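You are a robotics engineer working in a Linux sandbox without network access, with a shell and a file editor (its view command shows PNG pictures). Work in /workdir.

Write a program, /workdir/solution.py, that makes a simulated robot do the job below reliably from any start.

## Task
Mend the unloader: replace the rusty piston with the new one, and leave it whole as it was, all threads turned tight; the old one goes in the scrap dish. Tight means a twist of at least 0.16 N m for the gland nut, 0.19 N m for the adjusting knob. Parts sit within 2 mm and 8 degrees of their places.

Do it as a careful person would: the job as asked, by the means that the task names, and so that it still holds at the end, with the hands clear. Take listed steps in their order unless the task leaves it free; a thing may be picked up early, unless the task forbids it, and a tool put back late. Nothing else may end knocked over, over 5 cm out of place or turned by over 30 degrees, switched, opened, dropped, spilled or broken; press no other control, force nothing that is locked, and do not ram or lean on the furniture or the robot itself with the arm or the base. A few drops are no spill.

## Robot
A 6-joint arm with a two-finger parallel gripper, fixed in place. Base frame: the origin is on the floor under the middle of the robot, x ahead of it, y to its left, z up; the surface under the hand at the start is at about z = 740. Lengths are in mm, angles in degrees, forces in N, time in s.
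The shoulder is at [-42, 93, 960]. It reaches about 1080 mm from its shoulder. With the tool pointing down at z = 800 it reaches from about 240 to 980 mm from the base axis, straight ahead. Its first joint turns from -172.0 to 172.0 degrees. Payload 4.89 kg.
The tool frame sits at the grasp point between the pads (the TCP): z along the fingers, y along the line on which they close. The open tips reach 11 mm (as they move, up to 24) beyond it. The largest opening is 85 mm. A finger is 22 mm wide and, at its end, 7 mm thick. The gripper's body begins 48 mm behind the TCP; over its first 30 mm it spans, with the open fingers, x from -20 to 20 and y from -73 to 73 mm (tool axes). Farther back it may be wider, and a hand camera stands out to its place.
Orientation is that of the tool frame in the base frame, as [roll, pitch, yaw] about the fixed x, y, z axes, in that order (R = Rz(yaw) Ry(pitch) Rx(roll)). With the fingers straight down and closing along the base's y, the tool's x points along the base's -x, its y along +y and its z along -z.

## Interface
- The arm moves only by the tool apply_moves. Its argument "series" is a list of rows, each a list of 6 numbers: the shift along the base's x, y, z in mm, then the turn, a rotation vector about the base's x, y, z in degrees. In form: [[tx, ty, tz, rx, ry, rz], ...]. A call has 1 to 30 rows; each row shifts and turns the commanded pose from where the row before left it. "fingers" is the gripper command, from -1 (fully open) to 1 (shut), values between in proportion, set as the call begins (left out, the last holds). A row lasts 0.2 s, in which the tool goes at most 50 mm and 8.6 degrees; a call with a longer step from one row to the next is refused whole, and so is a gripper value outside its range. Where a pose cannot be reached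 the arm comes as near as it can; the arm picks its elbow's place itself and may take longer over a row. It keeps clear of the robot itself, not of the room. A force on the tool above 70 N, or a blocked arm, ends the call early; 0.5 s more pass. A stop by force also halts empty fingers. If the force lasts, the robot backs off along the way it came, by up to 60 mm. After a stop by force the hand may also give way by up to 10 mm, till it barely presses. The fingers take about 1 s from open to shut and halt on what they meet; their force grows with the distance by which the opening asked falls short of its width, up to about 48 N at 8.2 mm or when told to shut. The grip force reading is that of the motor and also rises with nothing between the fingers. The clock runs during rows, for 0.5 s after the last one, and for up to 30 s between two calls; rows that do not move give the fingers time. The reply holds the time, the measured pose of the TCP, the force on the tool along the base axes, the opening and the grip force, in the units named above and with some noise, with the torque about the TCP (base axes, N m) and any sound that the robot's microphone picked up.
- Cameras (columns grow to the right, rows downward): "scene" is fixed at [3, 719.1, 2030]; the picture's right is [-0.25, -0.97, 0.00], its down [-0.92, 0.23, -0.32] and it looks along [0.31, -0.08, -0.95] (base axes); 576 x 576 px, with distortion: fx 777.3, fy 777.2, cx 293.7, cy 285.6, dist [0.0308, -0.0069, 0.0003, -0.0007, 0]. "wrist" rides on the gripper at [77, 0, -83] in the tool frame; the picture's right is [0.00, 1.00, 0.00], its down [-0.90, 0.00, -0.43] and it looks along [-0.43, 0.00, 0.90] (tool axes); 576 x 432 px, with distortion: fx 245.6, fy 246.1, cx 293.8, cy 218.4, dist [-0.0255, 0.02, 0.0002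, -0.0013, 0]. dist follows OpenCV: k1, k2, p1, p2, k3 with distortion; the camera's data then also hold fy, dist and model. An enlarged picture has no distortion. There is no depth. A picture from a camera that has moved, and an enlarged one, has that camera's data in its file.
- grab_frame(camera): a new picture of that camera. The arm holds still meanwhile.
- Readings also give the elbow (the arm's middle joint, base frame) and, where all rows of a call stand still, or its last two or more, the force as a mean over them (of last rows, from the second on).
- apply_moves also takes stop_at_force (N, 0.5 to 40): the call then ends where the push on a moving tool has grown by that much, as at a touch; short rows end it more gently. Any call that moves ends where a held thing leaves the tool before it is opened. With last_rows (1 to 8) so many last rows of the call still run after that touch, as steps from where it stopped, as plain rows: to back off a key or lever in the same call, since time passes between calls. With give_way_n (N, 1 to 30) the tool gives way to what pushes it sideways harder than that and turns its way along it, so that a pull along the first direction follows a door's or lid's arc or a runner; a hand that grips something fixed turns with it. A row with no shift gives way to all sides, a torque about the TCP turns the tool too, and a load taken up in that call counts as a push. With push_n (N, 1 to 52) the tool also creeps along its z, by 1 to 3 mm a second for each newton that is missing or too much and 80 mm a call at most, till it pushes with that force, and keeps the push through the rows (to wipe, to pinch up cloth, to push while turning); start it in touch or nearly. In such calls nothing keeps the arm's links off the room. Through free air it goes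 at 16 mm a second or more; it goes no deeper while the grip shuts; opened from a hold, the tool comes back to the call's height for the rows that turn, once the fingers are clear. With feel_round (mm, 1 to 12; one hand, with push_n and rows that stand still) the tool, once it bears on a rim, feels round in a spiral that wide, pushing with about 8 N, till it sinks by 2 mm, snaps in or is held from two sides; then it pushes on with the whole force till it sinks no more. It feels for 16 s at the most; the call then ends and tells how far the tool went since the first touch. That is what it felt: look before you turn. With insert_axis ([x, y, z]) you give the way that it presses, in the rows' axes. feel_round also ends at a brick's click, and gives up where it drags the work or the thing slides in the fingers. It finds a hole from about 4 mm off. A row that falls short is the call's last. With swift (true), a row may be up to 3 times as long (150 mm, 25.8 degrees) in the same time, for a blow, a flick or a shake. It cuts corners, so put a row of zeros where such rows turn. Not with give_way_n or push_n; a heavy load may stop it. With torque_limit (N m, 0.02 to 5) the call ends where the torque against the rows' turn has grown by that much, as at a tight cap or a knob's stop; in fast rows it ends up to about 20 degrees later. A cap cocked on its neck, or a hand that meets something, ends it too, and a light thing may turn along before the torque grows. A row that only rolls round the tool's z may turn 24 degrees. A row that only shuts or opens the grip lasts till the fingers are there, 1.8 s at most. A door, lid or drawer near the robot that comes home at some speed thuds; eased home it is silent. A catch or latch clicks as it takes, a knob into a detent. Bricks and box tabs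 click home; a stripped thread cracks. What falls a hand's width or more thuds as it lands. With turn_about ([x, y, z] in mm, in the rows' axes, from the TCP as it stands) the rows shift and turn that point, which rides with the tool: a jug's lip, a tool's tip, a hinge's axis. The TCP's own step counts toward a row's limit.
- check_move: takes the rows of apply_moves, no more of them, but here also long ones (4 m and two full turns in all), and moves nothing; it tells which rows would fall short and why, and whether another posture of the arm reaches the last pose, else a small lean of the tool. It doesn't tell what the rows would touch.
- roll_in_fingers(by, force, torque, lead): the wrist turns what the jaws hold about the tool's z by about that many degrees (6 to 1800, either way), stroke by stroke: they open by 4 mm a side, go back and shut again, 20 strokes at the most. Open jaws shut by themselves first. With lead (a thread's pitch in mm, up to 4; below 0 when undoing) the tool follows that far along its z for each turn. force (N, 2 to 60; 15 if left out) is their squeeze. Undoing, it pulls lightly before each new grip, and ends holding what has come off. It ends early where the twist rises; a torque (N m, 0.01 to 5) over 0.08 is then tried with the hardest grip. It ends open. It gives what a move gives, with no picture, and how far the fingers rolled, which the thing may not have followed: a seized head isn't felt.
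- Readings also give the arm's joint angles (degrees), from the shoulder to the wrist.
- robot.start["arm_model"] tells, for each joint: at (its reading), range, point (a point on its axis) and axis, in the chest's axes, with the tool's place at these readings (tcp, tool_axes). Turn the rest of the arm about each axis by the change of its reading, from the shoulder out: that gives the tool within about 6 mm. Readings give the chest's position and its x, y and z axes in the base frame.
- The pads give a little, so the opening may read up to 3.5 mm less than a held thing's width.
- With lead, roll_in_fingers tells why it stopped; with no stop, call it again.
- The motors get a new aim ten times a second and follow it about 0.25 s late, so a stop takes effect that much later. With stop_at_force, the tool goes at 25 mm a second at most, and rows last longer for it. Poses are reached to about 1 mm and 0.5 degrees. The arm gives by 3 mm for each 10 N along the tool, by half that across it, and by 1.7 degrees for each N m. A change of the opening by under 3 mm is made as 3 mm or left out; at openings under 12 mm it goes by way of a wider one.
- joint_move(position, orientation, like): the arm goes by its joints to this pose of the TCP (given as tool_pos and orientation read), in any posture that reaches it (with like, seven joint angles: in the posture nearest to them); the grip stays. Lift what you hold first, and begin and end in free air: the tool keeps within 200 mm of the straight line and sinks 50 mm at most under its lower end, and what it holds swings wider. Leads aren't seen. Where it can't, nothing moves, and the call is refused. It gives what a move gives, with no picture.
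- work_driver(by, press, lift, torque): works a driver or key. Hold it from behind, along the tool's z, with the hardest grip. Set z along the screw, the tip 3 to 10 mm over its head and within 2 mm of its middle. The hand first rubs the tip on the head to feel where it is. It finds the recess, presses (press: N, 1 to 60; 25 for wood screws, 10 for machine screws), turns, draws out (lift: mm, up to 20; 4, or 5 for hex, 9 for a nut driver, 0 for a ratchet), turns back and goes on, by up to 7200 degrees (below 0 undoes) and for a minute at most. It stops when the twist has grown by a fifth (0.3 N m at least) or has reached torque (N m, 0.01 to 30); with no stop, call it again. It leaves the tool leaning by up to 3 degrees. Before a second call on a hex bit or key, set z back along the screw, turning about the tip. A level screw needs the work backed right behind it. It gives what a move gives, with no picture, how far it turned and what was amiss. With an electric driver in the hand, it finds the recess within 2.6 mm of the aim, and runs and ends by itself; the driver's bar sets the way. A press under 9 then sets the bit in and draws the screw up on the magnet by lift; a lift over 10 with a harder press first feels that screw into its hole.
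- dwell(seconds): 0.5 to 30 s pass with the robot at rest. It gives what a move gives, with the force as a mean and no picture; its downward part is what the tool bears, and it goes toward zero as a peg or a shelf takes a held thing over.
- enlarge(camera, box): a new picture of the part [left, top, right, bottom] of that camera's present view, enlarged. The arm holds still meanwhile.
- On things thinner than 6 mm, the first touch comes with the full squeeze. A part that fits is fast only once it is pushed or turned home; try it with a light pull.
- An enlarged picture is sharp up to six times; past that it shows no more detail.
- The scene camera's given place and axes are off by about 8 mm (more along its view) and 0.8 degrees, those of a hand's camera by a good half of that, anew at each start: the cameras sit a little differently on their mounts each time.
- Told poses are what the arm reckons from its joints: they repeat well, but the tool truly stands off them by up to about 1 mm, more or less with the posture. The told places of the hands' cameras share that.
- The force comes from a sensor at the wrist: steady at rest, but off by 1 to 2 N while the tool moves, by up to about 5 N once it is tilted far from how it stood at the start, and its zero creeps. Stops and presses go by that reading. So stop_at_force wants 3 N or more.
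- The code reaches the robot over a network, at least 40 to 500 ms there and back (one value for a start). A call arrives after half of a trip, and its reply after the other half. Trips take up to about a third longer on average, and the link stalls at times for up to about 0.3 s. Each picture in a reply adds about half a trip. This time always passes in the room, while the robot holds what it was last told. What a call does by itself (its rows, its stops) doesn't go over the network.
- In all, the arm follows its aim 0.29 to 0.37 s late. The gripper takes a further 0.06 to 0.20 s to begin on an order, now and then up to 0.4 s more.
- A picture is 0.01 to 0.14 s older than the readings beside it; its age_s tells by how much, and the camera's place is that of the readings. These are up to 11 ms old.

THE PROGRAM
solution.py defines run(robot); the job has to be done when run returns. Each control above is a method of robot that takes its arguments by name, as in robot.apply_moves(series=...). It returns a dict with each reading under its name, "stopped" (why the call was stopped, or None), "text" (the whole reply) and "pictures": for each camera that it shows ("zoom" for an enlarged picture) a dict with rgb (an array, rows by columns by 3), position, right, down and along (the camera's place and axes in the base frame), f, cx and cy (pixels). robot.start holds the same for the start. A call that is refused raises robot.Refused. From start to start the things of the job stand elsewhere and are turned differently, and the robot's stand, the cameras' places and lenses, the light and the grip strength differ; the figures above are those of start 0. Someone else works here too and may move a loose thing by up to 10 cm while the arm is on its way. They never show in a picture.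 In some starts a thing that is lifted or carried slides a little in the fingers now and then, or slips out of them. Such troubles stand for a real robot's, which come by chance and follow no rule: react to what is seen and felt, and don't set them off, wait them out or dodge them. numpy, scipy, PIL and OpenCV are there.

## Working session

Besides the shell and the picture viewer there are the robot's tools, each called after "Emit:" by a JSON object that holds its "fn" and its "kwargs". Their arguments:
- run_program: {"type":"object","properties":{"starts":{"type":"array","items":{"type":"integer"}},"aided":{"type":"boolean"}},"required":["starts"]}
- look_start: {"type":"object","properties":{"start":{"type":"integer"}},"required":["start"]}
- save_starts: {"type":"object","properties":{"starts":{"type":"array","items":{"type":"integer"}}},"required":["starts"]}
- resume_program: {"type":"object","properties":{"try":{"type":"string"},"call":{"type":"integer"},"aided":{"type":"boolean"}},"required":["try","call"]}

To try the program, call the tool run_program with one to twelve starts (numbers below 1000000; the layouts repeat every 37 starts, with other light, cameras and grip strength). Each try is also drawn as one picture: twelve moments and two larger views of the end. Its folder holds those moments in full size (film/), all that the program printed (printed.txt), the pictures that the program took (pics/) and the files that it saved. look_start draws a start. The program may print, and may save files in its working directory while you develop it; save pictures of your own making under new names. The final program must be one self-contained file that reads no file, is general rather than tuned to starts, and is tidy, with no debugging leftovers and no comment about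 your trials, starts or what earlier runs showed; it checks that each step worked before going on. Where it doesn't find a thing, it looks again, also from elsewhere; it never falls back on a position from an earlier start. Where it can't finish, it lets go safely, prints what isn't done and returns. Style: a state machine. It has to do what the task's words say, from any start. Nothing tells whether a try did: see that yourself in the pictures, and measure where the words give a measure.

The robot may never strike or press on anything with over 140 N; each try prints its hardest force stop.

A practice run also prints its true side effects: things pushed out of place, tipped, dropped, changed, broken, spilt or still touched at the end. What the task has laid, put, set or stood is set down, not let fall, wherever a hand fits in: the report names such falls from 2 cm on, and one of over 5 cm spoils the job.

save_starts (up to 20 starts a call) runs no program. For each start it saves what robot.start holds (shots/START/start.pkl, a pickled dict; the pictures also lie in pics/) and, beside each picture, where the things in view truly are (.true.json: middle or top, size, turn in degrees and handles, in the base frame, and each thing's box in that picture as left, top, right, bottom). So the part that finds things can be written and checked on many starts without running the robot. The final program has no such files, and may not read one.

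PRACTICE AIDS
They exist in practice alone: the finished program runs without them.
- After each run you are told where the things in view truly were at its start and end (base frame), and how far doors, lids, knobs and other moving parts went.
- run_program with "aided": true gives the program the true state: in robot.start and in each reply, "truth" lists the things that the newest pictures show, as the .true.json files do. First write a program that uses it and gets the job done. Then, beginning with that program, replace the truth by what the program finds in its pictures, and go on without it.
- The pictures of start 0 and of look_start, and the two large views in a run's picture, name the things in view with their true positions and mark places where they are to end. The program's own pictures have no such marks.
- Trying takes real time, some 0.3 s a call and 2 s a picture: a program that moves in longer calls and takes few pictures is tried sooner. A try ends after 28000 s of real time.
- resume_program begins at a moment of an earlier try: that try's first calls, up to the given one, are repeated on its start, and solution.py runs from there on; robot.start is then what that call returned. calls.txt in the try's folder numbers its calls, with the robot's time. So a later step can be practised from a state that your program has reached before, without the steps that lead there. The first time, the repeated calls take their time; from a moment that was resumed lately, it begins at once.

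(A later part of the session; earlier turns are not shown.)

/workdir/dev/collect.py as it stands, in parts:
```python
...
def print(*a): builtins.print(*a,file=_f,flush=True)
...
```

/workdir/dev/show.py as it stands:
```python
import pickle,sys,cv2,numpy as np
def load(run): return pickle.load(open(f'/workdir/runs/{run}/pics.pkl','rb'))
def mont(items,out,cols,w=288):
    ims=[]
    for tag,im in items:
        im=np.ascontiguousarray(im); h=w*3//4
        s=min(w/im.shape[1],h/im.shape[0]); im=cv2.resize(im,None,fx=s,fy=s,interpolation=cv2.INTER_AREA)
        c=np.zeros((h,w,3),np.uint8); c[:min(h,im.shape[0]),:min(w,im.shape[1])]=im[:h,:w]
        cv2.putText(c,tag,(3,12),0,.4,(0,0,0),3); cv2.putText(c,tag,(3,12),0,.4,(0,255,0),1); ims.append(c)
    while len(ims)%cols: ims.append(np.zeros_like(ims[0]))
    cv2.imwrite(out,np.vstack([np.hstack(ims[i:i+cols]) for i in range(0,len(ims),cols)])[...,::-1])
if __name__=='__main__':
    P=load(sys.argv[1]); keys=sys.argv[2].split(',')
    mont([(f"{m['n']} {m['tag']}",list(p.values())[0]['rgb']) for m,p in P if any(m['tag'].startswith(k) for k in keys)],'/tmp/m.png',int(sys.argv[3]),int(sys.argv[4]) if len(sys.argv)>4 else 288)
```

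View /tmp/m.png

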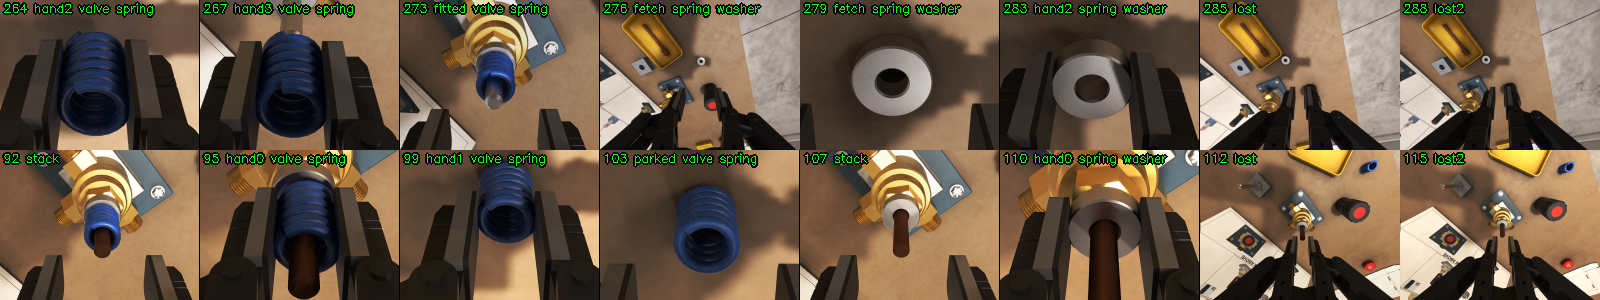

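```bash
cd /workdir && python3 - <<'E'
import sys; sys.path.insert(0,'dev')
from show import *
from scipy.spatial.transform import Rotation as Rot
np.set_printoptions(precision=3,suppress=True)
for r in ('014_start1','014_start5','014_start9'):
    P=load(r)
    for m,p in [P[0],P[1],P[4],P[5]]:
        k='zoom' if 'zoom' in p else 'wrist'
        q=p[k]; R=Rot.from_euler('xyz',m['o'],degrees=True).as_matrix()
        print(m['tag'],k,{a:(np.round(b,3) if a!='model' else b) for a,b in q.items() if a not in('rgb','position','right','down','along')},R.T@(np.array(q['position'])-m['p']),R.T@q['along'],R.T@q['right'])
    print(q['position'],q['along'],m['p'],m['o'])
E
python3 - <<'E'
import sys; sys.path.insert(0,'/workdir/dev')
from show import *
it=[]
for s in (1,2,3,5,7,9,10,13):
    P=load(f'014_start{s}')
    it+=[(f"{s} {m['tag']}",list(p.values())[0]['rgb']) for m,p in P[1:5]]
mont(it,'/tmp/m.png',8,200)
E
```

```text
start wrist {'f': np.float64(245.6), 'cx': np.float64(293.8), 'cy': np.float64(218.4), 'fy': np.float64(246.1), 'dist': array([-0.026,  0.02 ,  0.   , -0.001,  0.   ]), 'model': 'radial', 'age_s': np.float64(0.031)} [ 76.6  -0.3 -83.9] [-0.431 -0.001  0.902] [-0.001  1.     0.001]
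survey0 wrist {'f': np.float64(245.6), 'cx': np.float64(293.8), 'cy': np.float64(218.4), 'fy': np.float64(246.1), 'dist': array([-0.026,  0.02 ,  0.   , -0.001,  0.   ]), 'model': 'radial', 'age_s': np.float64(0.043)} [ 76.631  -0.352 -83.634] [-0.429 -0.003  0.903] [-0.001  1.     0.003]
cal zoom {'f': np.float64(1470.2), 'cx': np.float64(292.5), 'cy': np.float64(124.0), 'age_s': np.float64(0.023)} [ 76.681  -0.265 -83.534] [-0.429 -0.002  0.903] [-0.001  1.     0.002]
cal zoom {'f': np.float64(1470.2), 'cx': np.float64(292.5), 'cy': np.float64(118.2), 'age_s': np.float64(0.048)} [ 76.604   0.25  -84.1  ] [-0.431  0.001  0.902] [ 0.001  1.    -0.   ]
[ 429.5  752.4 1033.9] [ 0.147 -0.406 -0.902] [455.1, 680.2, 949.8] [179.9, 0.0, 109.6]
start wrist {'f': np.float64(245.6), 'cx': np.float64(293.8), 'cy': np.float64(218.4), 'fy': np.float64(246.1), 'dist': array([-0.026,  0.02 ,  0.   , -0.001,  0.   ]), 'model': 'radial', 'age_s': np.float64(0.043)} [ 77.203  -0.73  -83.971] [-0.431  0.     0.902] [ 0.001  1.    -0.   ]
survey0 wrist {'f': np.float64(245.6), 'cx': np.float64(293.8), 'cy': np.float64(218.4), 'fy': np.float64(246.1), 'dist': array([-0.026,  0.02 ,  0.   , -0.001,  0.   ]), 'model': 'radial', 'age_s': np.float64(0.034)} [ 76.796  -0.081 -83.769] [-0.431  0.     0.903] [-0.001  1.    -0.   ]
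cal zoom {'f': np.float64(1470.2), 'cx': np.float64(292.5), 'cy': np.float64(124.0), 'age_s': np.float64(0.033)} [ 77.009  -0.147 -83.869] [-0.43   0.     0.903] [-0.001  1.    -0.001]
cal zoom {'f': np.float64(1471.4), 'cx': np.float64(286.5), 'cy': np.float64(118.1), 'age_s': np.float64(0.02)} [ 76.532   0.085 -83.837] [-0.429 -0.001  0.903] [0.    1.    0.001]
[ 707.4 -546.8 1033.9] [-0.433 -0.046 -0.9  ] [630.7, -554.8, 950.6] [179.8, 0.4, 5.8]
start wrist {'f': np.float64(245.6), 'cx': np.float64(293.8), 'cy': np.float64(218.4), 'fy': np.float64(246.1), 'dist': array([-0.026,  0.02 ,  0.   , -0.001,  0.   ]), 'model': 'radial', 'age_s': np.float64(0.047)} [ 76.6    -0.212 -83.7  ] [-0.429  0.     0.903] [-0.001  1.    -0.001]
survey0 wrist {'f': np.float64(245.6), 'cx': np.float64(293.8), 'cy': np.float64(218.4), 'fy': np.float64(246.1), 'dist': array([-0.026,  0.02 ,  0.   , -0.001,  0.   ]), 'model': 'radial', 'age_s': np.float64(0.024)} [ 76.575   0.071 -83.901] [-0.43  -0.001  0.903] [-0.002  1.    -0.   ]
cal zoom {'f': np.float64(1470.2), 'cx': np.float64(280.4), 'cy': np.float64(124.0), 'age_s': np.float64(0.047)} [ 76.305  -0.058 -83.4  ] [-0.43  -0.     0.903] [-0.001  1.    -0.   ]
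cal zoom {'f': np.float64(1470.2), 'cx': np.float64(292.5), 'cy': np.float64(130.1), 'age_s': np.float64(0.036)} [ 77.321   0.349 -83.603] [-0.43  -0.001  0.903] [-0.001  1.     0.   ]
[ 568.1  311.2 1034.5] [-0.11  -0.416 -0.903] [548.5, 236.4, 950.9] [-179.7, 0.0, 75.9]
```

View /tmp/m.png

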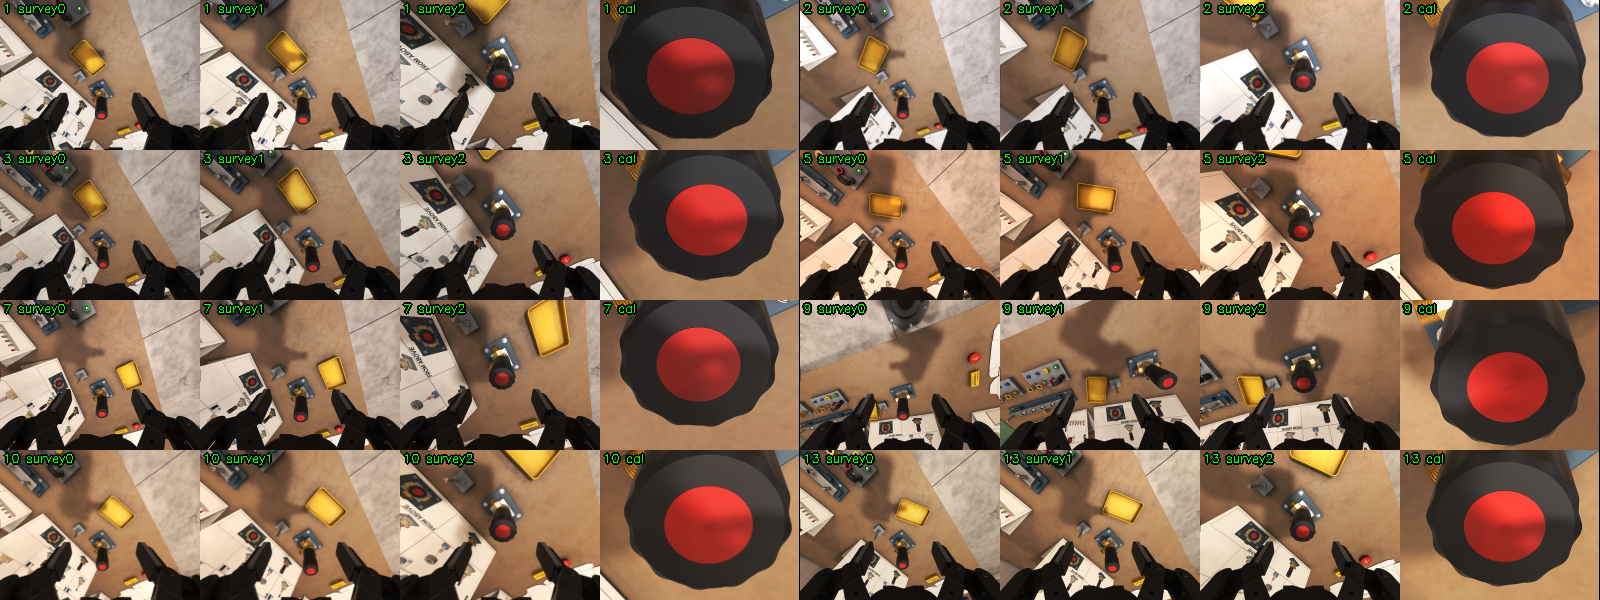

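```bash
cd /workdir && cat > dev/cal0.py <<'E'
import sys; sys.path.insert(0,'/workdir/dev')
from show import *
from scipy.spatial.transform import Rotation as Rot
from scipy.optimize import least_squares
np.set_printoptions(precision=2,suppress=True,linewidth=160)
def disc_contour(rgb):
    f=cv2.GaussianBlur(rgb.astype(np.float32),(0,0),1.0)
    red=(f[...,0]-np.maximum(f[...,1],f[...,2]))/(f[...,0]+20)
    n,lab,st,ce=cv2.connectedComponentsWithStats((red>.4).astype(np.uint8))
    i=1+np.argmax(st[1:,4]); c=max(cv2.findContours((lab==i).astype(np.uint8),0,1)[0],key=len)[:,0].astype(np.float32)
    (cx,cy),(a,b),ang=cv2.fitEllipse(c); t=np.linspace(0,2*np.pi,48,endpoint=False); A=np.radians(ang)
    R=np.array([[np.cos(A),-np.sin(A)],[np.sin(A),np.cos(A)]])
    p=np.c_[a/2*np.cos(t),b/2*np.sin(t)]@R.T+[cx,cy]; nr=np.c_[np.cos(t)/a,np.sin(t)/b]@R.T; nr/=np.linalg.norm(nr,axis=1)[:,None]
    s=np.arange(-8,8.01,.25); q=(p[:,None]+nr[:,None]*s[None,:,None]).astype(np.float32)
    pr=cv2.remap(f[...,0]-f[...,1],q[...,0],q[...,1],1); hi=pr[:,:6].mean(1); lo=pr[:,-6:].mean(1)
    k=((pr-lo[:,None])/(hi-lo)[:,None]).clip(0,1).sum(1)*.25-8.125
    return p+nr*k[:,None]
def calib(run,verbose=True):
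    P=load(run); C=[(m,p['zoom']) for m,p in P if m['tag']=='cal']
    V=np.array([t for t in C[0][0]['truth'] if t['name']=='adjusting knob'][0]['centre'][:2])
    top=float([l for l in open(f'/workdir/runs/{run}/log.txt') if l.startswith('TOP')][0].split()[1])
    obs=[(np.array(q['position']),np.c_[q['right'],q['down'],q['along']],np.c_[(disc_contour(q['rgb'])-[q['cx'],q['cy']])/q['f'],np.ones(48)]) for m,q in C]
    def res(x):
        dR=Rot.from_rotvec(x[3:6],degrees=True).as_matrix(); out=[]
        for t,R,d in obs:
            o=t+R@x[:3]; D=d@(R@dR).T; p=o+D*((896-o[2])/D[:,2])[:,None]
            out.append(np.linalg.norm(p[:,:2]-x[6:8],axis=1)-x[8])
        return np.r_[np.concatenate(out),x[:3]/5*.5,x[3:6]/.5*.5]
    r=least_squares(res,np.r_[np.zeros(6),V,13]); x=r.x
    if verbose: print(run,'dt',x[:3],'dr',x[3:6],'V',x[6:8]-V,'r %.2f'%x[8],'top',round(top,1),'rms',np.sqrt((r.fun[:-6].reshape(8,-1)**2).mean(1)))
    return x
RUNS=['013_start4']+[f'014_start{s}' for s in (1,2,3,5,7,9,10,13)]
if __name__=='__main__':
    pickle.dump({r:calib(r) for r in RUNS},open('/tmp/cal.pkl','wb'))
E
python3 dev/cal0.py
```

```text
013_start4 dt [2.37 3.94 0.29] dr [0.97 0.33 0.13] V [-0.37 -0.44] r 12.78 top 896.4 rms [0.27 0.19 0.1  0.16 0.28 0.19 3.08 3.27]
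014_start1 dt [1.15 1.73 9.42] dr [ 0.64  0.58 -0.04] V [ 0.42 -0.55] r 12.74 top 896.0 rms [0.22 0.26 0.22 0.37 0.35 0.15 3.08 3.64]
014_start2 dt [-0.93  0.11  0.61] dr [ 0.47 -0.59 -0.27] V [ 0.2  -0.08] r 12.81 top 896.1 rms [0.1  0.06 0.07 0.14 0.4  0.18 3.05 2.93]
014_start3 dt [-0.26  3.14 -2.44] dr [ 1.07 -0.97  0.74] V [-1.22  0.11] r 12.74 top 895.6 rms [0.25 0.07 0.24 0.11 0.34 0.27 3.77 2.67]
014_start5 dt [2.07 1.71 1.29] dr [ 0.97 -0.67  0.21] V [-1.24 -1.06] r 12.76 top 897.1 rms [0.2  0.19 0.3  0.17 0.28 0.35 3.86 2.12]
014_start7 dt [-0.52  4.04  3.25] dr [ 0.27  0.4  -0.4 ] V [-0.08  0.  ] r 12.72 top 896.2 rms [0.2  0.17 0.13 0.22 0.33 0.18 2.79 3.92]
014_start9 dt [-2.27 -1.6  -3.9 ] dr [ 1.14  0.19 -0.23] V [-0.37  0.56] r 12.87 top 896.2 rms [0.16 0.13 0.15 0.21 0.36 0.23 2.55 3.32]
014_start10 dt [-1.5   3.79 11.55] dr [ 1.31 -0.47  0.1 ] V [-0.51  0.2 ] r 12.72 top 896.4 rms [0.25 0.17 0.19 0.16 0.38 0.19 3.99 3.  ]
014_start13 dt [-0.29  1.51 -1.66] dr [ 0.88 -0.41  0.13] V [-0.34 -0.01] r 12.78 top 896.2 rms [0.31 0.1  0.16 0.17 0.28 0.25 3.6  2.91]
```

```bash
cd /workdir && python3 dev/show.py 014_start5 cal 8 160 && sed -i "s/if m\['tag'\]=='cal'\]/if m['tag']=='cal'][:6]/; s/reshape(8,-1)/reshape(6,-1)/" dev/cal0.py && python3 dev/cal0.py
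```

```text
013_start4 dt [ 2.79  1.3  -2.42] dr [0.12 0.16 0.05] V [-0.23 -0.55] r 13.04 top 896.4 rms [0.06 0.1  0.06 0.08 0.05 0.11]
014_start1 dt [ 1.9  -0.76  7.29] dr [-0.21  0.28  0.11] V [ 0.5  -0.39] r 12.97 top 896.0 rms [0.04 0.13 0.16 0.36 0.04 0.14]
014_start2 dt [-1.19 -2.05 -0.91] dr [-0.25 -0.47 -0.19] V [0.28 0.03] r 12.94 top 896.1 rms [0.06 0.05 0.09 0.07 0.13 0.07]
014_start3 dt [-2.31  0.62 -5.38] dr [ 0.3  -0.26 -0.11] V [-1.1  -0.06] r 13.04 top 895.6 rms [0.08 0.04 0.09 0.04 0.11 0.1 ]
014_start5 dt [ 0.13 -0.37 -0.76] dr [0.3  0.13 0.12] V [-1.2  -1.23] r 12.97 top 897.1 rms [0.16 0.13 0.11 0.12 0.15 0.12]
014_start7 dt [0.51 2.49 1.77] dr [-0.22  0.01 -0.01] V [0.   0.17] r 12.86 top 896.2 rms [0.08 0.07 0.11 0.08 0.04 0.07]
014_start9 dt [-1.74 -3.7  -5.42] dr [0.48 0.01 0.02] V [-0.22  0.64] r 12.99 top 896.2 rms [0.13 0.07 0.18 0.06 0.08 0.15]
014_start10 dt [-2.6   0.73  8.26] dr [ 0.26 -0.02 -0.01] V [-0.37  0.02] r 13.11 top 896.4 rms [0.06 0.12 0.09 0.04 0.09 0.06]
014_start13 dt [-1.24 -0.71 -3.95] dr [ 0.2  -0.05 -0.01] V [-0.2  -0.17] r 13.01 top 896.2 rms [0.05 0.07 0.06 0.06 0.04 0.06]
```

View /tmp/m.png

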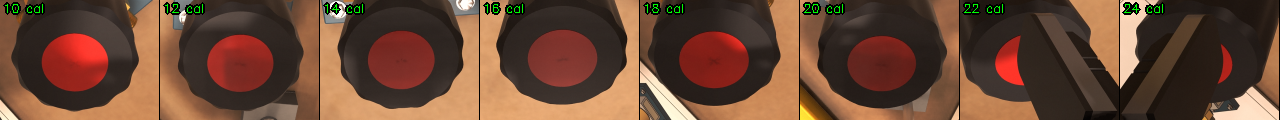

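```bash
cd /workdir && python3 - <<'E'
import sys; sys.path.insert(0,'/workdir/dev')
from show import *
it=[]
P=load('014_start10')
for tags in ('new0','fetch new piston','hand1 new','hand2 new','stem','stem new','hand2 old','scrapped','parked adjusting knob','hand3 adjusting knob','fitted gland nut','fitted spring washer'):
    m,p=[x for x in P if x[0]['tag']==tags][-1]
    it.append((m['tag'],list(p.values())[0]['rgb']))
mont(it,'/tmp/m.png',4,400)
E
```

```text
(no output)
```

View /tmp/m.png

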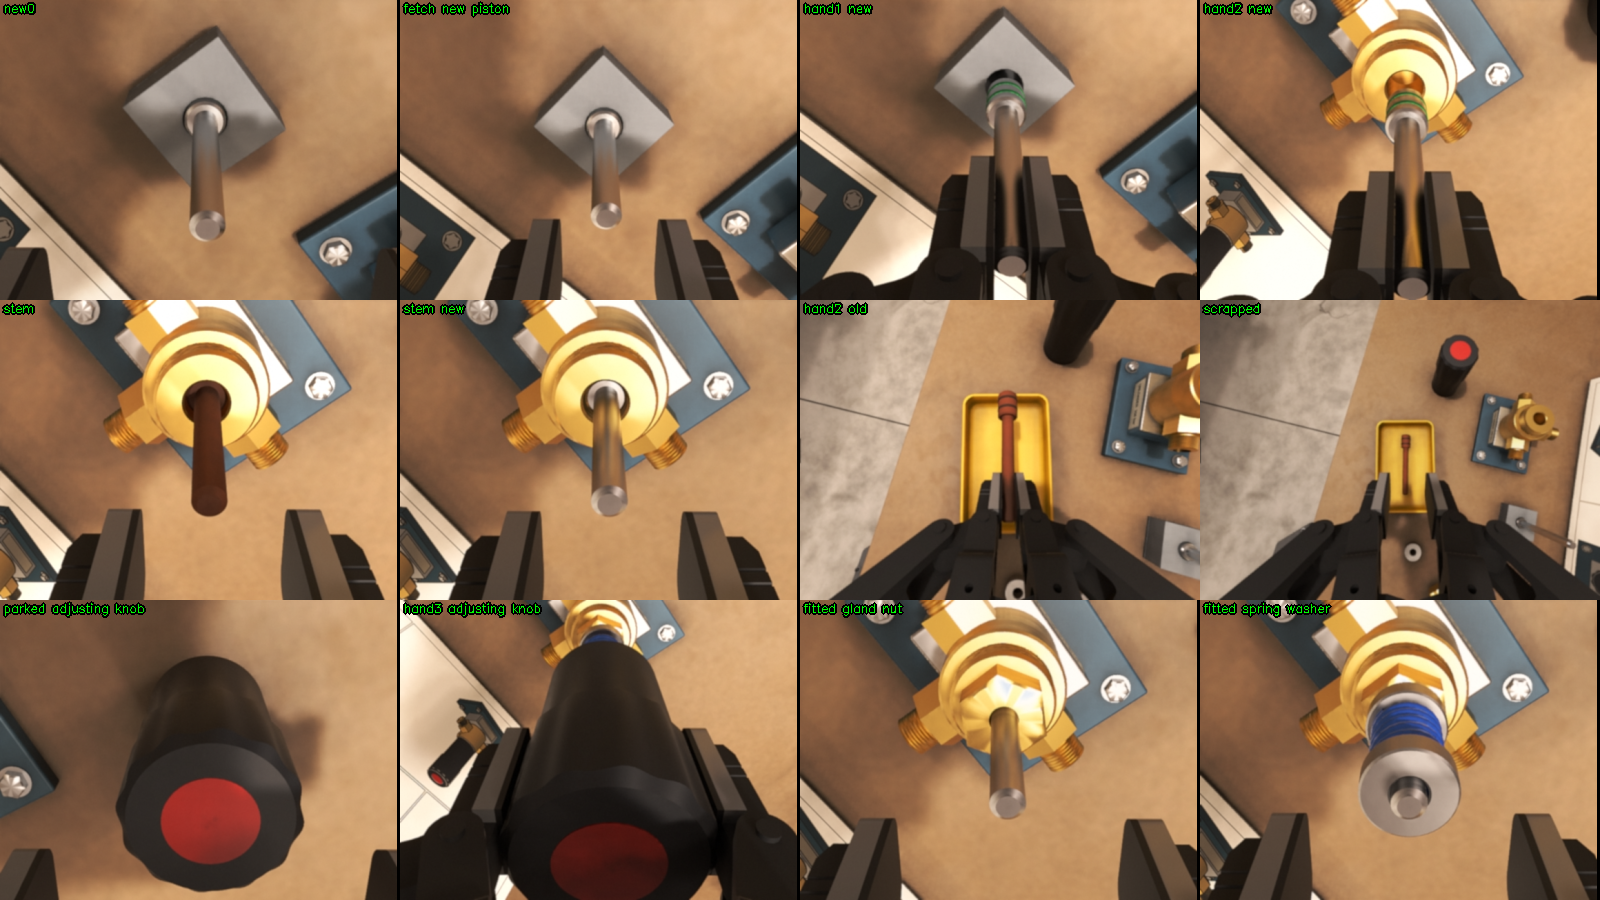

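```bash
mkdir -p /workdir/src && cd /workdir && cat > src/10_vision.py <<'E'
"""Mends the unloader valve: strips it, scraps the rusty piston, fits the new one and rebuilds it.

Lengths are in mm and angles in degrees. Heights of the valve's parts count from the bench top.
"""
import itertools
import math
from dataclasses import dataclass

import cv2
import numpy as np
from scipy.optimize import least_squares, minimize
from scipy.spatial.transform import Rotation

UP = np.array([0.0, 0.0, 1.0])


# ---------------------------------------------------------------------------------- geometry

def wrap(angle):
    return (angle + 180.0) % 360.0 - 180.0


def level(angle):
    """The horizontal unit vector with this heading."""
    return np.array([math.cos(math.radians(angle)), math.sin(math.radians(angle)), 0.0])


def heading(vector):
    return math.degrees(math.atan2(vector[1], vector[0]))


def at_height(point, z):
    return np.array([point[0], point[1], z], float)


def apart(a, b):
    """Horizontal distance between points."""
    return np.linalg.norm(np.asarray(a)[..., :2] - np.asarray(b)[..., :2], axis=-1)


def turn(vector):
    return Rotation.from_rotvec(vector, degrees=True).as_matrix()


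def grid(*axes):
    """All sums of offsets along the given (direction, offsets) axes."""
    return np.array([sum(steps) for steps in itertools.product(
        *[np.outer(offsets, direction) for direction, offsets in axes])])


def around(reach, step):
    count = round(reach / step)
    return np.arange(-count, count + 1) * float(step)


@dataclass
class Pose:
    """Where a part is: the middle of its foot, and its axes (the third runs from foot to top)."""
    foot: np.ndarray
    axes: np.ndarray

    @staticmethod
    def upright(foot):
        return Pose(np.array(foot, float), np.eye(3))

    @property
    def axis(self):
        return self.axes[:, 2]

    @property
    def lean(self):
        return math.degrees(math.acos(np.clip(self.axis[2], -1.0, 1.0)))

    def point(self, height):
        return self.foot + self.axis * height

    def shifted(self, shift):
        return Pose(self.foot + shift, self.axes)

    def turned(self, vector, height):
        """Turned about the point of its axis at this height."""
        axes = turn(vector) @ self.axes
        return Pose(self.point(height) - axes[:, 2] * height, axes)


@dataclass
class Shape:
    """A turned part: stacked (bottom, top, radius) segments, of which one may be a hexagon."""
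    segments: tuple
    bore: float = 0.0
    rings: tuple = ()
    hexagon: int = -1

    @property
    def height(self):
        return self.segments[-1][1]

    @property
    def radius(self):
        return max(segment[2] for segment in self.segments)

    @property
    def size(self):
        return math.hypot(self.height / 2, self.radius)

    def contains(self, points):
        radial, z = np.hypot(points[..., 0], points[..., 1]), points[..., 2]
        inside = np.zeros(z.shape, bool)
        for i, (low, high, radius) in enumerate(self.segments):
            if i == self.hexagon:
                phase = np.arctan2(points[..., 1], points[..., 0]) % (math.pi / 3) - math.pi / 6
                radius = radius * math.cos(math.pi / 6) / np.cos(phase)
            inside |= (z > low + 0.05) & (z < high - 0.05) & (radial < radius - 0.15)
        return inside & (radial > self.bore + 0.15 if self.bore else True)

    def outline(self, eye, above):
        """The short lines (starts, ends) of the edges seen from an eye in the part's own frame."""
        def loop(z, radius, corners):
            angles = np.linspace(0, 2 * math.pi, corners + 1)
            return np.column_stack([radius * np.cos(angles), radius * np.sin(angles), np.full(corners + 1, z)])

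        def split(a, b):
            return np.linspace(a, b, 2 + int(np.linalg.norm(b - a) / 3))

        lines = [loop(z, radius, 24) for z, radius in self.rings]
        if self.bore:
            lines += [loop(z, self.bore, 18) for z in (0.0, self.height)]
        for i, (low, high, radius) in enumerate(self.segments):
            if i == self.hexagon:
                bottom, top = loop(low, radius, 6), loop(high, radius, 6)
                for k in range(6):
                    lines += [split(bottom[k], bottom[k + 1]), split(top[k], top[k + 1]), split(bottom[k], top[k])]
                continue
            lines += [loop(z, radius, int(12 + 1.5 * radius)) for z in (low, high)]
            if math.hypot(eye[0], eye[1]) > radius:
                spread = math.degrees(math.acos(radius / math.hypot(eye[0], eye[1])))
                for side in (-1, 1):
                    rim = level(heading(eye) + side * spread) * radius
                    lines.append(split(rim + UP * low, rim + UP * high))
        starts, ends = np.vstack([line[:-1] for line in lines]), np.vstack([line[1:] for line in lines])
        sight = (eye - starts) / np.linalg.norm(eye - starts, axis=1)[:, None]
        path = starts[:, None] + sight[:, None] * np.geomspace(0.6, 2 * self.size, 22)[:, None]
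        seen = ~self.contains(path).any(axis=1) & (starts[:, 2] >= above)
        return starts[seen], ends[seen]


# ---------------------------------------------------------------------------------- pictures

class View:
    """A picture with its camera; mount is the camera's error (shift, turn) in its own axes."""

    def __init__(self, picture, mount=(0.0,) * 6):
        self.rgb = np.asarray(picture["rgb"], np.float32)
        told = Rotation.from_matrix(np.column_stack([picture[k] for k in ("right", "down", "along")])).as_matrix()
        self.eye = np.array(picture["position"], float) + told @ np.array(mount[:3])
        self.axes = told @ turn(mount[3:])
        self.focal = np.array([picture["f"], picture.get("fy", picture["f"])], float)
        self.centre = np.array([picture["cx"], picture["cy"]], float)
        self.dist = np.array(picture.get("dist", np.zeros(5)), float)
        self.fields = {}

    def project(self, points):
        local = (np.asarray(points) - self.eye) @ self.axes
        xy = local[..., :2] / np.maximum(local[..., 2:], 1.0)
        if self.dist.any():
            k1, k2, p1, p2, k3 = self.dist
            x, y = xy[..., 0], xy[..., 1]
            r2 = np.minimum(x * x + y * y, 4.0)
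            gain = 1 + r2 * (k1 + r2 * (k2 + r2 * k3))
            xy = np.stack([x * gain + 2 * p1 * x * y + p2 * (r2 + 2 * x * x),
                           y * gain + 2 * p2 * x * y + p1 * (r2 + 2 * y * y)], axis=-1)
        return xy * self.focal + self.centre

    def rays(self, pixels):
        xy = (np.asarray(pixels, float).reshape(-1, 1, 2) - self.centre) / self.focal
        xy = cv2.undistortPoints(xy, np.eye(3), self.dist)[:, 0]
        return np.column_stack([xy, np.ones(len(xy))]) @ self.axes.T

    def on_plane(self, pixels, z):
        rays = self.rays(pixels)
        return self.eye + rays * ((z - self.eye[2]) / rays[:, 2:])

    def scale(self, point):
        """Pixels to the millimetre at this point."""
        return self.focal[0] / max((point - self.eye) @ self.axes[:, 2], 1.0)

    def sample(self, image, points):
        """An image of this view at a 2-D array of points; zero outside the picture."""
        pixels = self.project(points).astype(np.float32)
        return cv2.remap(image, pixels[..., 0], pixels[..., 1], cv2.INTER_LINEAR)

    def tint(self, blur=1.0):
        """Per pixel: log brightness, redness and blueness. The last two hardly change in shadow."""
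        logs = np.log(cv2.GaussianBlur(self.rgb, (0, 0), blur) + 4.0)
        return np.dstack([logs[..., 1], logs[..., 0] - logs[..., 1], logs[..., 2] - logs[..., 1]])

    def edges(self, blur):
        """Sharp edges as (cos, sin) of twice their normal's angle, spread over blur pixels."""
        if not self.fields:
            logs = np.log(cv2.GaussianBlur(self.rgb, (0, 0), 1.3) + 16.0)
            gx, gy = (cv2.Sobel(logs, cv2.CV_32F, *order, scale=0.125) for order in ((1, 0), (0, 1)))
            field = np.dstack([(gx * gx - gy * gy).sum(axis=2), 2 * (gx * gy).sum(axis=2)])
            strength = np.sqrt(np.linalg.norm(field, axis=2, keepdims=True)) + 1e-6
            self.fields[0] = field / (strength * (strength + 0.04))
        blur = max(0.5, round(2 * blur) / 2)
        if blur not in self.fields:
            narrow, wide = (cv2.GaussianBlur(self.fields[0], (0, 0), s) for s in (blur, 2 * blur + 6))
            self.fields[blur] = (narrow - wide) * math.hypot(1.0, blur / 2.5)
        return self.fields[blur]


class Matcher:
    """Fits a shape's edges to one or more views. Edges lower than above on the part are left out."""

    def __init__(self, views, shape, above=-1.0):
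        self.views, self.shape, self.above = views, shape, above

    def scores(self, pose, shifts, blur):
        total = np.zeros(len(shifts))
        for view in self.views:
            starts, ends = (pose.foot + p @ pose.axes.T
                            for p in self.shape.outline((view.eye - pose.foot) @ pose.axes, self.above))
            dx, dy = (view.project(ends) - view.project(starts)).T
            length = np.hypot(dx, dy) + 1e-6
            normals = np.column_stack([dy * dy - dx * dx, -2 * dx * dy]) / (length * length.sum())[:, None]
            field = view.edges(blur * view.scale(pose.point(self.shape.height / 2)))
            total += np.einsum("spk,pk->s", view.sample(field, (starts + ends) / 2 + shifts[:, None]), normals)
        return total / len(self.views)

    def scan(self, poses, shifts, blur):
        """The best shift of each pose, best first."""
        found = []
        for pose in poses:
            scores = self.scores(pose, shifts, blur)
            found.append((scores.max(), pose.shifted(shifts[scores.argmax()])))
        return [pose for _, pose in sorted(found, key=lambda item: -item[0])]

    def polish(self, pose, slides, turns, blur):
        """Climbs to the best fit along the given directions and about the given axes: (score, pose)."""
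        slides, turns = np.reshape(slides, (-1, 3)), np.reshape(turns, (-1, 3))
        degrees = math.degrees(1.0 / self.shape.size)

        def moved(x):
            spin = x[len(slides):] @ turns * degrees
            return pose.shifted(x[:len(slides)] @ slides).turned(spin, self.shape.height / 2)

        x = np.zeros(len(slides) + len(turns))
        for width in (blur, 0.15):
            result = minimize(lambda v: -self.scores(moved(v), np.zeros((1, 3)), width)[0], x, method="Nelder-Mead",
                              options={"initial_simplex": np.vstack([x, x + np.eye(len(x)) * (width + 0.2)]),
                                       "xatol": width / 4, "fatol": 1.0, "maxfev": 40 * len(x)})
            x = result.x
        return -result.fun, moved(x)

    def spins(self, pose, step):
        """The pose at each turn about its own axis that makes a difference."""
        angles = np.arange(0, 60, step) if self.shape.hexagon >= 0 else [0]
        return [pose.turned(pose.axis * angle, 0) for angle in angles]

    def fit(self, poses, shifts, slides, turns, blur=0.6, keep=3):
        """Scans the poses and shifts, then polishes the best few: (score, pose)."""
        best = self.scan([spun for pose in poses for spun in self.spins(pose, 12)], shifts, blur)[:keep]
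        own = self.shape.hexagon >= 0 and len(turns) < 3
        return max((self.polish(pose, slides, list(turns) + [pose.axis] * own, blur) for pose in best),
                   key=lambda item: item[0])
E
cat > dev/vt.py <<'E'
import sys,time; sys.path.insert(0,'/workdir/dev')
exec(open('/workdir/src/10_vision.py').read())
from show import *
np.set_printoptions(precision=2,suppress=True,linewidth=170)
RUNS=['013_start4']+[f'014_start{s}' for s in (1,2,3,5,7,9,10,13)]
CAL=pickle.load(open('/tmp/cal.pkl','rb'))
SH={'spring washer':Shape(((0,9,13),),bore=5.25),
'valve spring':Shape(((0,30,11),),bore=7),
'gland nut':Shape(((0,5,8.5),(5,19,15.6)),bore=5.25,hexagon=1),
'adjusting knob':Shape(((0,50,22.5),(50,86,25.5)),rings=((86,13),)),
'new piston':Shape(((0,22,7.5),(22,95,4.5)),rings=((95,3.2),))}
SH['rusty piston']=SH['new piston']
def draw(v,sh,pose,above=-1,col=(0,255,0),im=None):
    im=v.rgb.astype(np.uint8).copy() if im is None else im
    a,b=(v.project(pose.foot+p@pose.axes.T) for p in sh.outline((v.eye-pose.foot)@pose.axes,above))
    for p in (a+b)/2: cv2.circle(im,(int(round(p[0]*4)),int(round(p[1]*4))),7,col,-1,cv2.LINE_AA,2)
    return im
def truth(m,nm,near=None):
    c=[t for t in m['truth'] if t['name']==nm]; near=m['p'] if near is None else near
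    return min(c,key=lambda t:np.linalg.norm(np.array(t['centre'])-near)) if c else None
X,Y=np.eye(3)[:2]
E
cat > /tmp/t1.py <<'E'
exec(open('/workdir/dev/vt.py').read())
it=[]
for run in RUNS:
    out=[]
    for m,p in load(run):
        if 'zoom' in p and (m['tag'].startswith('parked') or m['tag']=='new0'):
            nm=m['tag'][7:] or 'new piston'; t=truth(m,nm); sh=SH[nm]; v=View(p['zoom'],CAL[run][:6]); ab=20 if 'pist' in nm else -1
            f=at_height(t['centre'],743 if 'pist' in nm else 740); t0=time.time()
            s,q=Matcher([v],sh,ab).fit([Pose.upright(f+[3,-2,0])],grid((X,around(10,.7)),(Y,around(10,.7))),[X,Y],[])
            R=Rotation.from_euler('xyz',m['o'],degrees=True).as_matrix(); e=R.T@(q.foot-f)
            out.append(f"{nm.split()[-1][:4]} {s:.2f} {e[0]:+.1f},{e[1]:+.1f} {time.time()-t0:.1f}s")
            if run in('014_start10','014_start2'): it.append((nm,draw(v,sh,q,ab)))
    print(run[4:],' | '.join(out))
mont(it,'/tmp/m.png',4,400)
E
python3 /tmp/t1.py
```

```text
start4 pist 0.31 +0.8,-0.6 0.0s | knob 0.12 +0.1,+0.0 0.0s | wash 0.38 +0.3,-0.1 0.0s | spri 0.12 +0.6,-0.6 0.0s | wash 0.39 +0.3,-0.0 0.0s | nut 0.40 +0.1,-0.2 0.2s
start1 pist 0.34 +1.2,-0.7 0.0s | knob 0.14 +0.1,-0.3 0.0s | wash 0.35 +0.5,-0.4 0.0s | spri 0.11 +1.2,-1.1 0.1s | wash 0.32 +0.5,+0.0 0.0s | nut 0.29 +1.4,-0.2 0.2s
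start2 pist 0.31 +0.7,-0.4 0.0s | knob 0.17 +0.7,-0.2 0.0s | wash 0.34 +0.4,+0.0 0.0s | spri 0.12 +1.1,-0.0 0.0s | wash 0.33 +0.7,+0.2 0.0s | nut 0.31 +1.0,-0.0 0.2s
start3 pist 0.33 +2.2,-0.6 0.0s | knob 0.12 +1.4,-1.2 0.0s | wash 0.39 +1.6,-0.9 0.0s | spri 0.11 +2.2,-1.6 0.0s | wash 0.41 +1.2,-0.2 0.0s | nut 0.37 +2.3,-0.3 0.2s
start5 pist 0.32 +1.1,-1.3 0.0s | knob 0.11 +1.2,-1.7 0.0s | wash 0.36 +0.4,-0.5 0.0s | spri 0.12 +1.3,-1.9 0.0s | wash 0.36 +1.0,-0.7 0.0s | nut 0.31 +0.6,-1.1 0.2s
start7 pist 0.32 +0.7,-0.1 0.0s | knob 0.16 -0.2,+0.6 0.0s | wash 0.25 +0.7,+0.8 0.0s | spri 0.11 +0.9,+0.1 0.0s | wash 0.28 +0.1,-0.0 0.0s | nut 0.23 +0.6,+0.5 0.2s
start9 pist 0.33 +1.2,+0.8 0.0s | knob 0.16 +0.4,-0.4 0.0s | wash 0.35 +1.1,+0.7 0.0s | spri 0.11 +3.0,+1.4 0.0s | wash 0.35 +0.8,+0.7 0.0s | nut 0.34 +1.2,+0.8 0.2s
start10 pist 0.32 +1.6,-0.3 0.1s | knob 0.16 +0.4,+0.1 0.1s | wash 0.41 +1.1,+0.3 0.1s | spri 0.13 +2.0,+0.2 0.0s | wash 0.38 +1.2,+0.3 0.1s | nut 0.39 +0.9,-0.8 0.2s
start13 pist 0.33 +1.3,-0.5 0.0s | knob 0.14 +1.0,+0.1 0.0s | wash 0.39 +0.6,-0.4 0.0s | spri 0.12 +2.4,-0.1 0.0s
```

View /tmp/m.png

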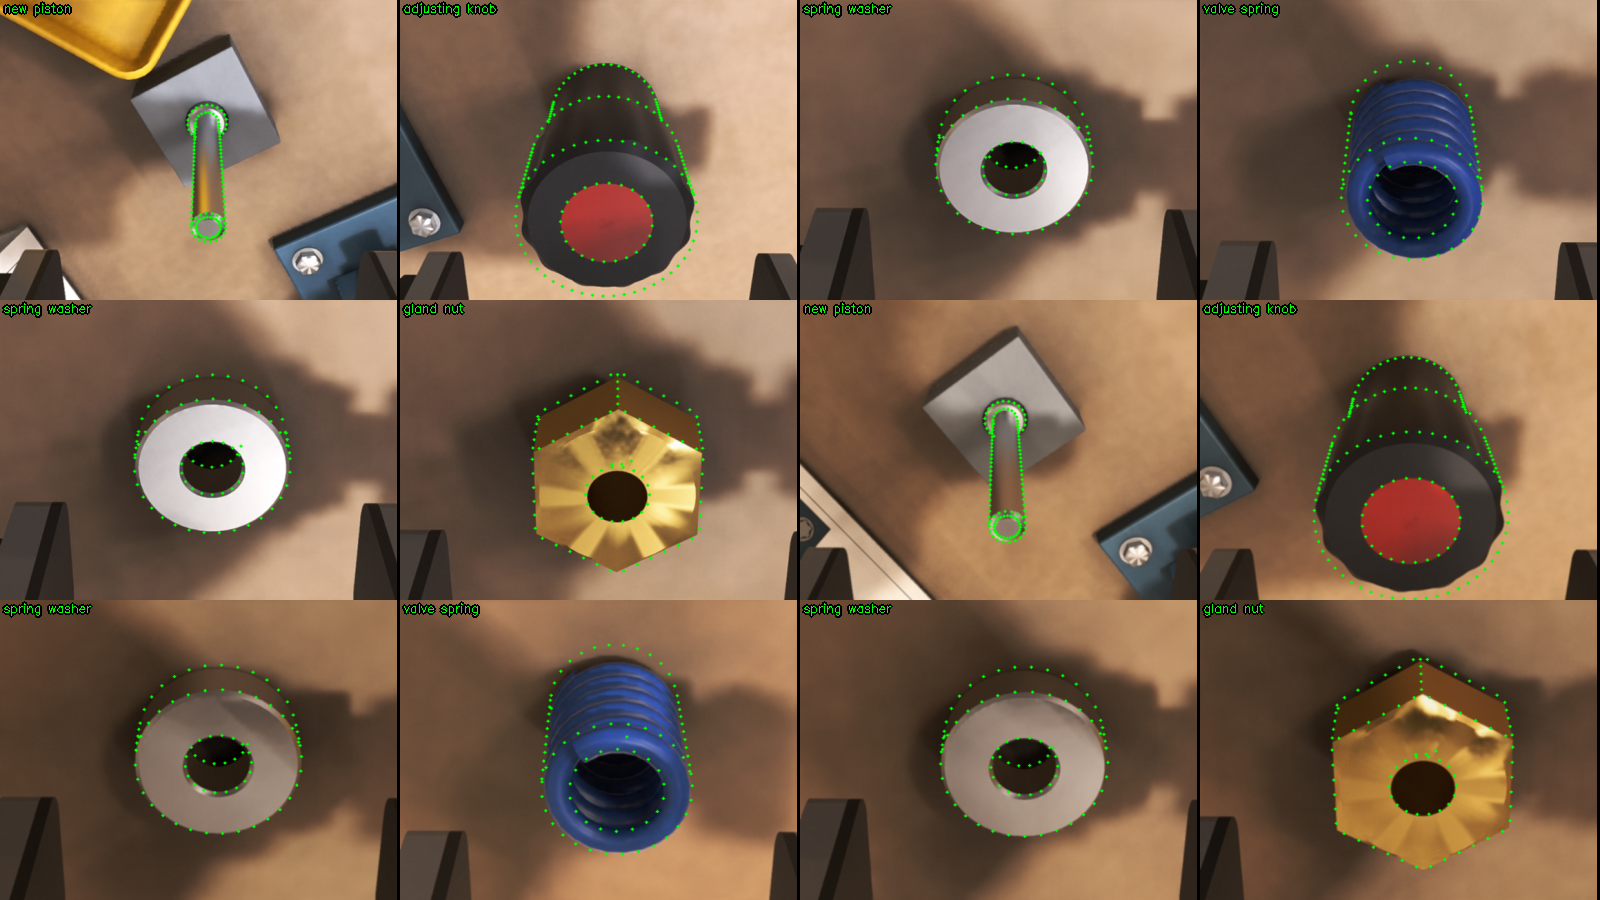

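```bash
cd /workdir && cat > /tmp/t2.py <<'E'
exec(open('/workdir/dev/vt.py').read())
F={'spring washer':(lambda p:Shape(((p[0],p[1],p[2]),),bore=p[3]),[0.3,8.8,12.9,5.4]),
'valve spring':(lambda p:Shape(((p[0],p[1],p[2]),),bore=p[3]),[2.5,28,11,7]),
'gland nut':(lambda p:Shape(((0,p[0],8.5),(p[0],p[1],p[2])),bore=p[3],hexagon=1),[5,19,15.6,5.0]),
'adjusting knob':(lambda p:Shape(((p[0],p[1],p[2]),(p[1],p[3],p[4])),rings=((86,13),)),[0,50,22.5,84,24]),
'new piston':(lambda p:Shape(((0,p[0],p[1]),(p[0],p[2],p[3])),rings=((95,p[4]),)),[22,7.5,94,4.5,3.2])}
D={k:[] for k in F}
for run in RUNS:
    for m,p in load(run):
        if 'zoom' in p and m['tag'].startswith(('parked','fetch','new0')):
            nm=m['tag'].split(' ',1)[1] if m['tag']!='new0' else 'new piston'; t=truth(m,nm)
            if t is None or apart(t['centre'],m['p'])>5: continue
            v=View(p['zoom'],CAL[run][:6]); ab=19 if 'pist' in nm else -1
            D[nm].append([v,Pose.upright(at_height(t['centre'],743 if 'pist' in nm else 740)),ab])
for nm,(f,p) in F.items():
    p=np.array(p,float); d=D[nm][:18]
    for it in range(5):
        for e in d: s,e[1]=Matcher([e[0]],f(p),e[2]).fit([e[1]],grid((X,around(3,.5)),(Y,around(3,.5))),[X,Y],[])
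        def sc(p): return np.mean([Matcher([v],f(p),ab).scores(q,np.zeros((1,3)),.15)[0] for v,q,ab in d])
        for i in range(len(p)):
            c=[p+np.eye(len(p))[i]*x for x in around(2 if it<2 else .5,.25 if it<2 else .1)]; p=max(c,key=sc)
    print(nm,len(d),p,'%.2f'%sc(p))
E
python3 /tmp/t2.py
```

```text
spring washer 18 [-1.1   8.5  12.9   5.15] 0.51
valve spring 17 [ 3.65 28.1  10.65  6.75] 0.27
gland nut 16 [ 6.7  19.   15.45  4.85] 0.50
adjusting knob 15 [-0.1  48.65 23.2  82.85 24.7 ] 0.33
new piston 16 [20.5   7.5  93.55  4.5   2.8 ] 0.39
```

```bash
cd /workdir && python3 - <<'E'
s=open('src/10_vision.py').read()
s=s.replace('''    """A turned part: stacked (bottom, top, radius) segments, of which one may be a hexagon."""
    segments: tuple
''','''    """A turned part: (bottom, top, radius) segments less their chamfers, of which one may be a hexagon,
    a bore right through, and (height, radius) rings that show on it."""
    height: float
    segments: tuple
''').replace('''    @property
    def height(self):
        return self.segments[-1][1]

''','').replace("for z in (0.0, self.height)]","for z in (self.segments[0][0], self.segments[-1][1])]")
open('src/10_vision.py','w').write(s)
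s=open('dev/vt.py').read()
a=s.index("SH={"); b=s.index("SH['rusty")
s=s[:a]+"""SH={'spring washer':Shape(9,((0.2,8.6,12.9),),bore=5.15),
'valve spring':Shape(30,((2.8,28,10.7),),bore=6.8),
'gland nut':Shape(19,((0,6.5,8.5),(6.5,19,15.45)),bore=4.85,hexagon=1),
'adjusting knob':Shape(86,((0,48.6,23.2),(48.6,83,24.7)),rings=((86,13),)),
'new piston':Shape(95,((0,20.5,7.5),(20.5,93.5,4.5)),rings=((95,2.8),))}
"""+s[b:]
open('dev/vt.py','w').write(s)
E
cat > /tmp/t3.py <<'E'
exec(open('/workdir/dev/vt.py').read())
GZ={'spring washer':25.5,'valve spring':30,'gland nut':31,'adjusting knob':64,'new piston':87}
it=[];res={k:[] for k in GZ}
for run in RUNS:
    for m,p in load(run):
        if 'zoom' in p and m['tag'][:5] in('hand1','hand2','hand3'):
            nm=m['tag'][6:].replace('new','new piston'); t=truth(m,nm); sh=SH[nm]; v=View(p['zoom'],CAL[run][:6])
            R=Rotation.from_euler('xyz',m['o'],degrees=True).as_matrix(); P=np.array(m['p']); x,y,z=R.T
            q0=Pose(P+z*GZ[nm],R@np.diag([1,-1,-1])); t0=time.time()
            s,q=Matcher([v],sh).fit([q0.turned(y*a,sh.height/2) for a in around(24,4)],grid((x,around(6,1)),(z,np.arange(-4,24,1.))),[x,y,z],[y])
            e=R.T@(q.point(sh.height/2)-t['centre']); a=R.T@q.axis; o=R.T@(q.point(sh.height/2)-P)
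            res[nm].append([s,*e,math.degrees(math.atan2(a[0],-a[2])),o[1],time.time()-t0])
            if abs(res[nm][-1][4])>2.5 or np.abs(e).max()>3: it.append((f"{run[-3:]} {s:.2f} {e} {res[nm][-1][4]:.1f}",draw(v,sh,q)))
for k,r in res.items():
    r=np.array(r); print(k,len(r),'med',np.median(r,0),'sd',r.std(0),'min score %.2f'%r[:,0].min())
print(len(it)); mont(it[:15],'/tmp/m.png',5,320)
E
python3 /tmp/t3.py
```

```text
spring washer 46 med [ 0.38 -1.13 -0.3   2.07  1.51 -0.1   0.15] sd [0.03 0.64 0.64 0.69 0.75 0.28 0.01] min score 0.32
valve spring 25 med [ 0.24 -0.86 -0.07  1.63  0.82  0.04  0.15] sd [0.02 1.72 0.86 1.8  3.61 0.18 0.01] min score 0.20
gland nut 24 med [ 0.44  0.15 -0.26  0.87  0.32 -0.1   0.42] sd [0.02 0.52 0.68 0.62 0.3  0.21 0.04] min score 0.41
adjusting knob 21 med [ 0.31  0.85 -0.2  -0.34  0.5  -0.06  0.19] sd [0.04 0.79 0.64 0.6  0.35 0.27 0.01] min score 0.20
new piston 16 med [ 0.3  -0.45 -0.01  1.2  -0.26 -0.    0.19] sd [0.04 2.81 0.83 2.81 3.17 0.33 0.03] min score 0.23
25
```

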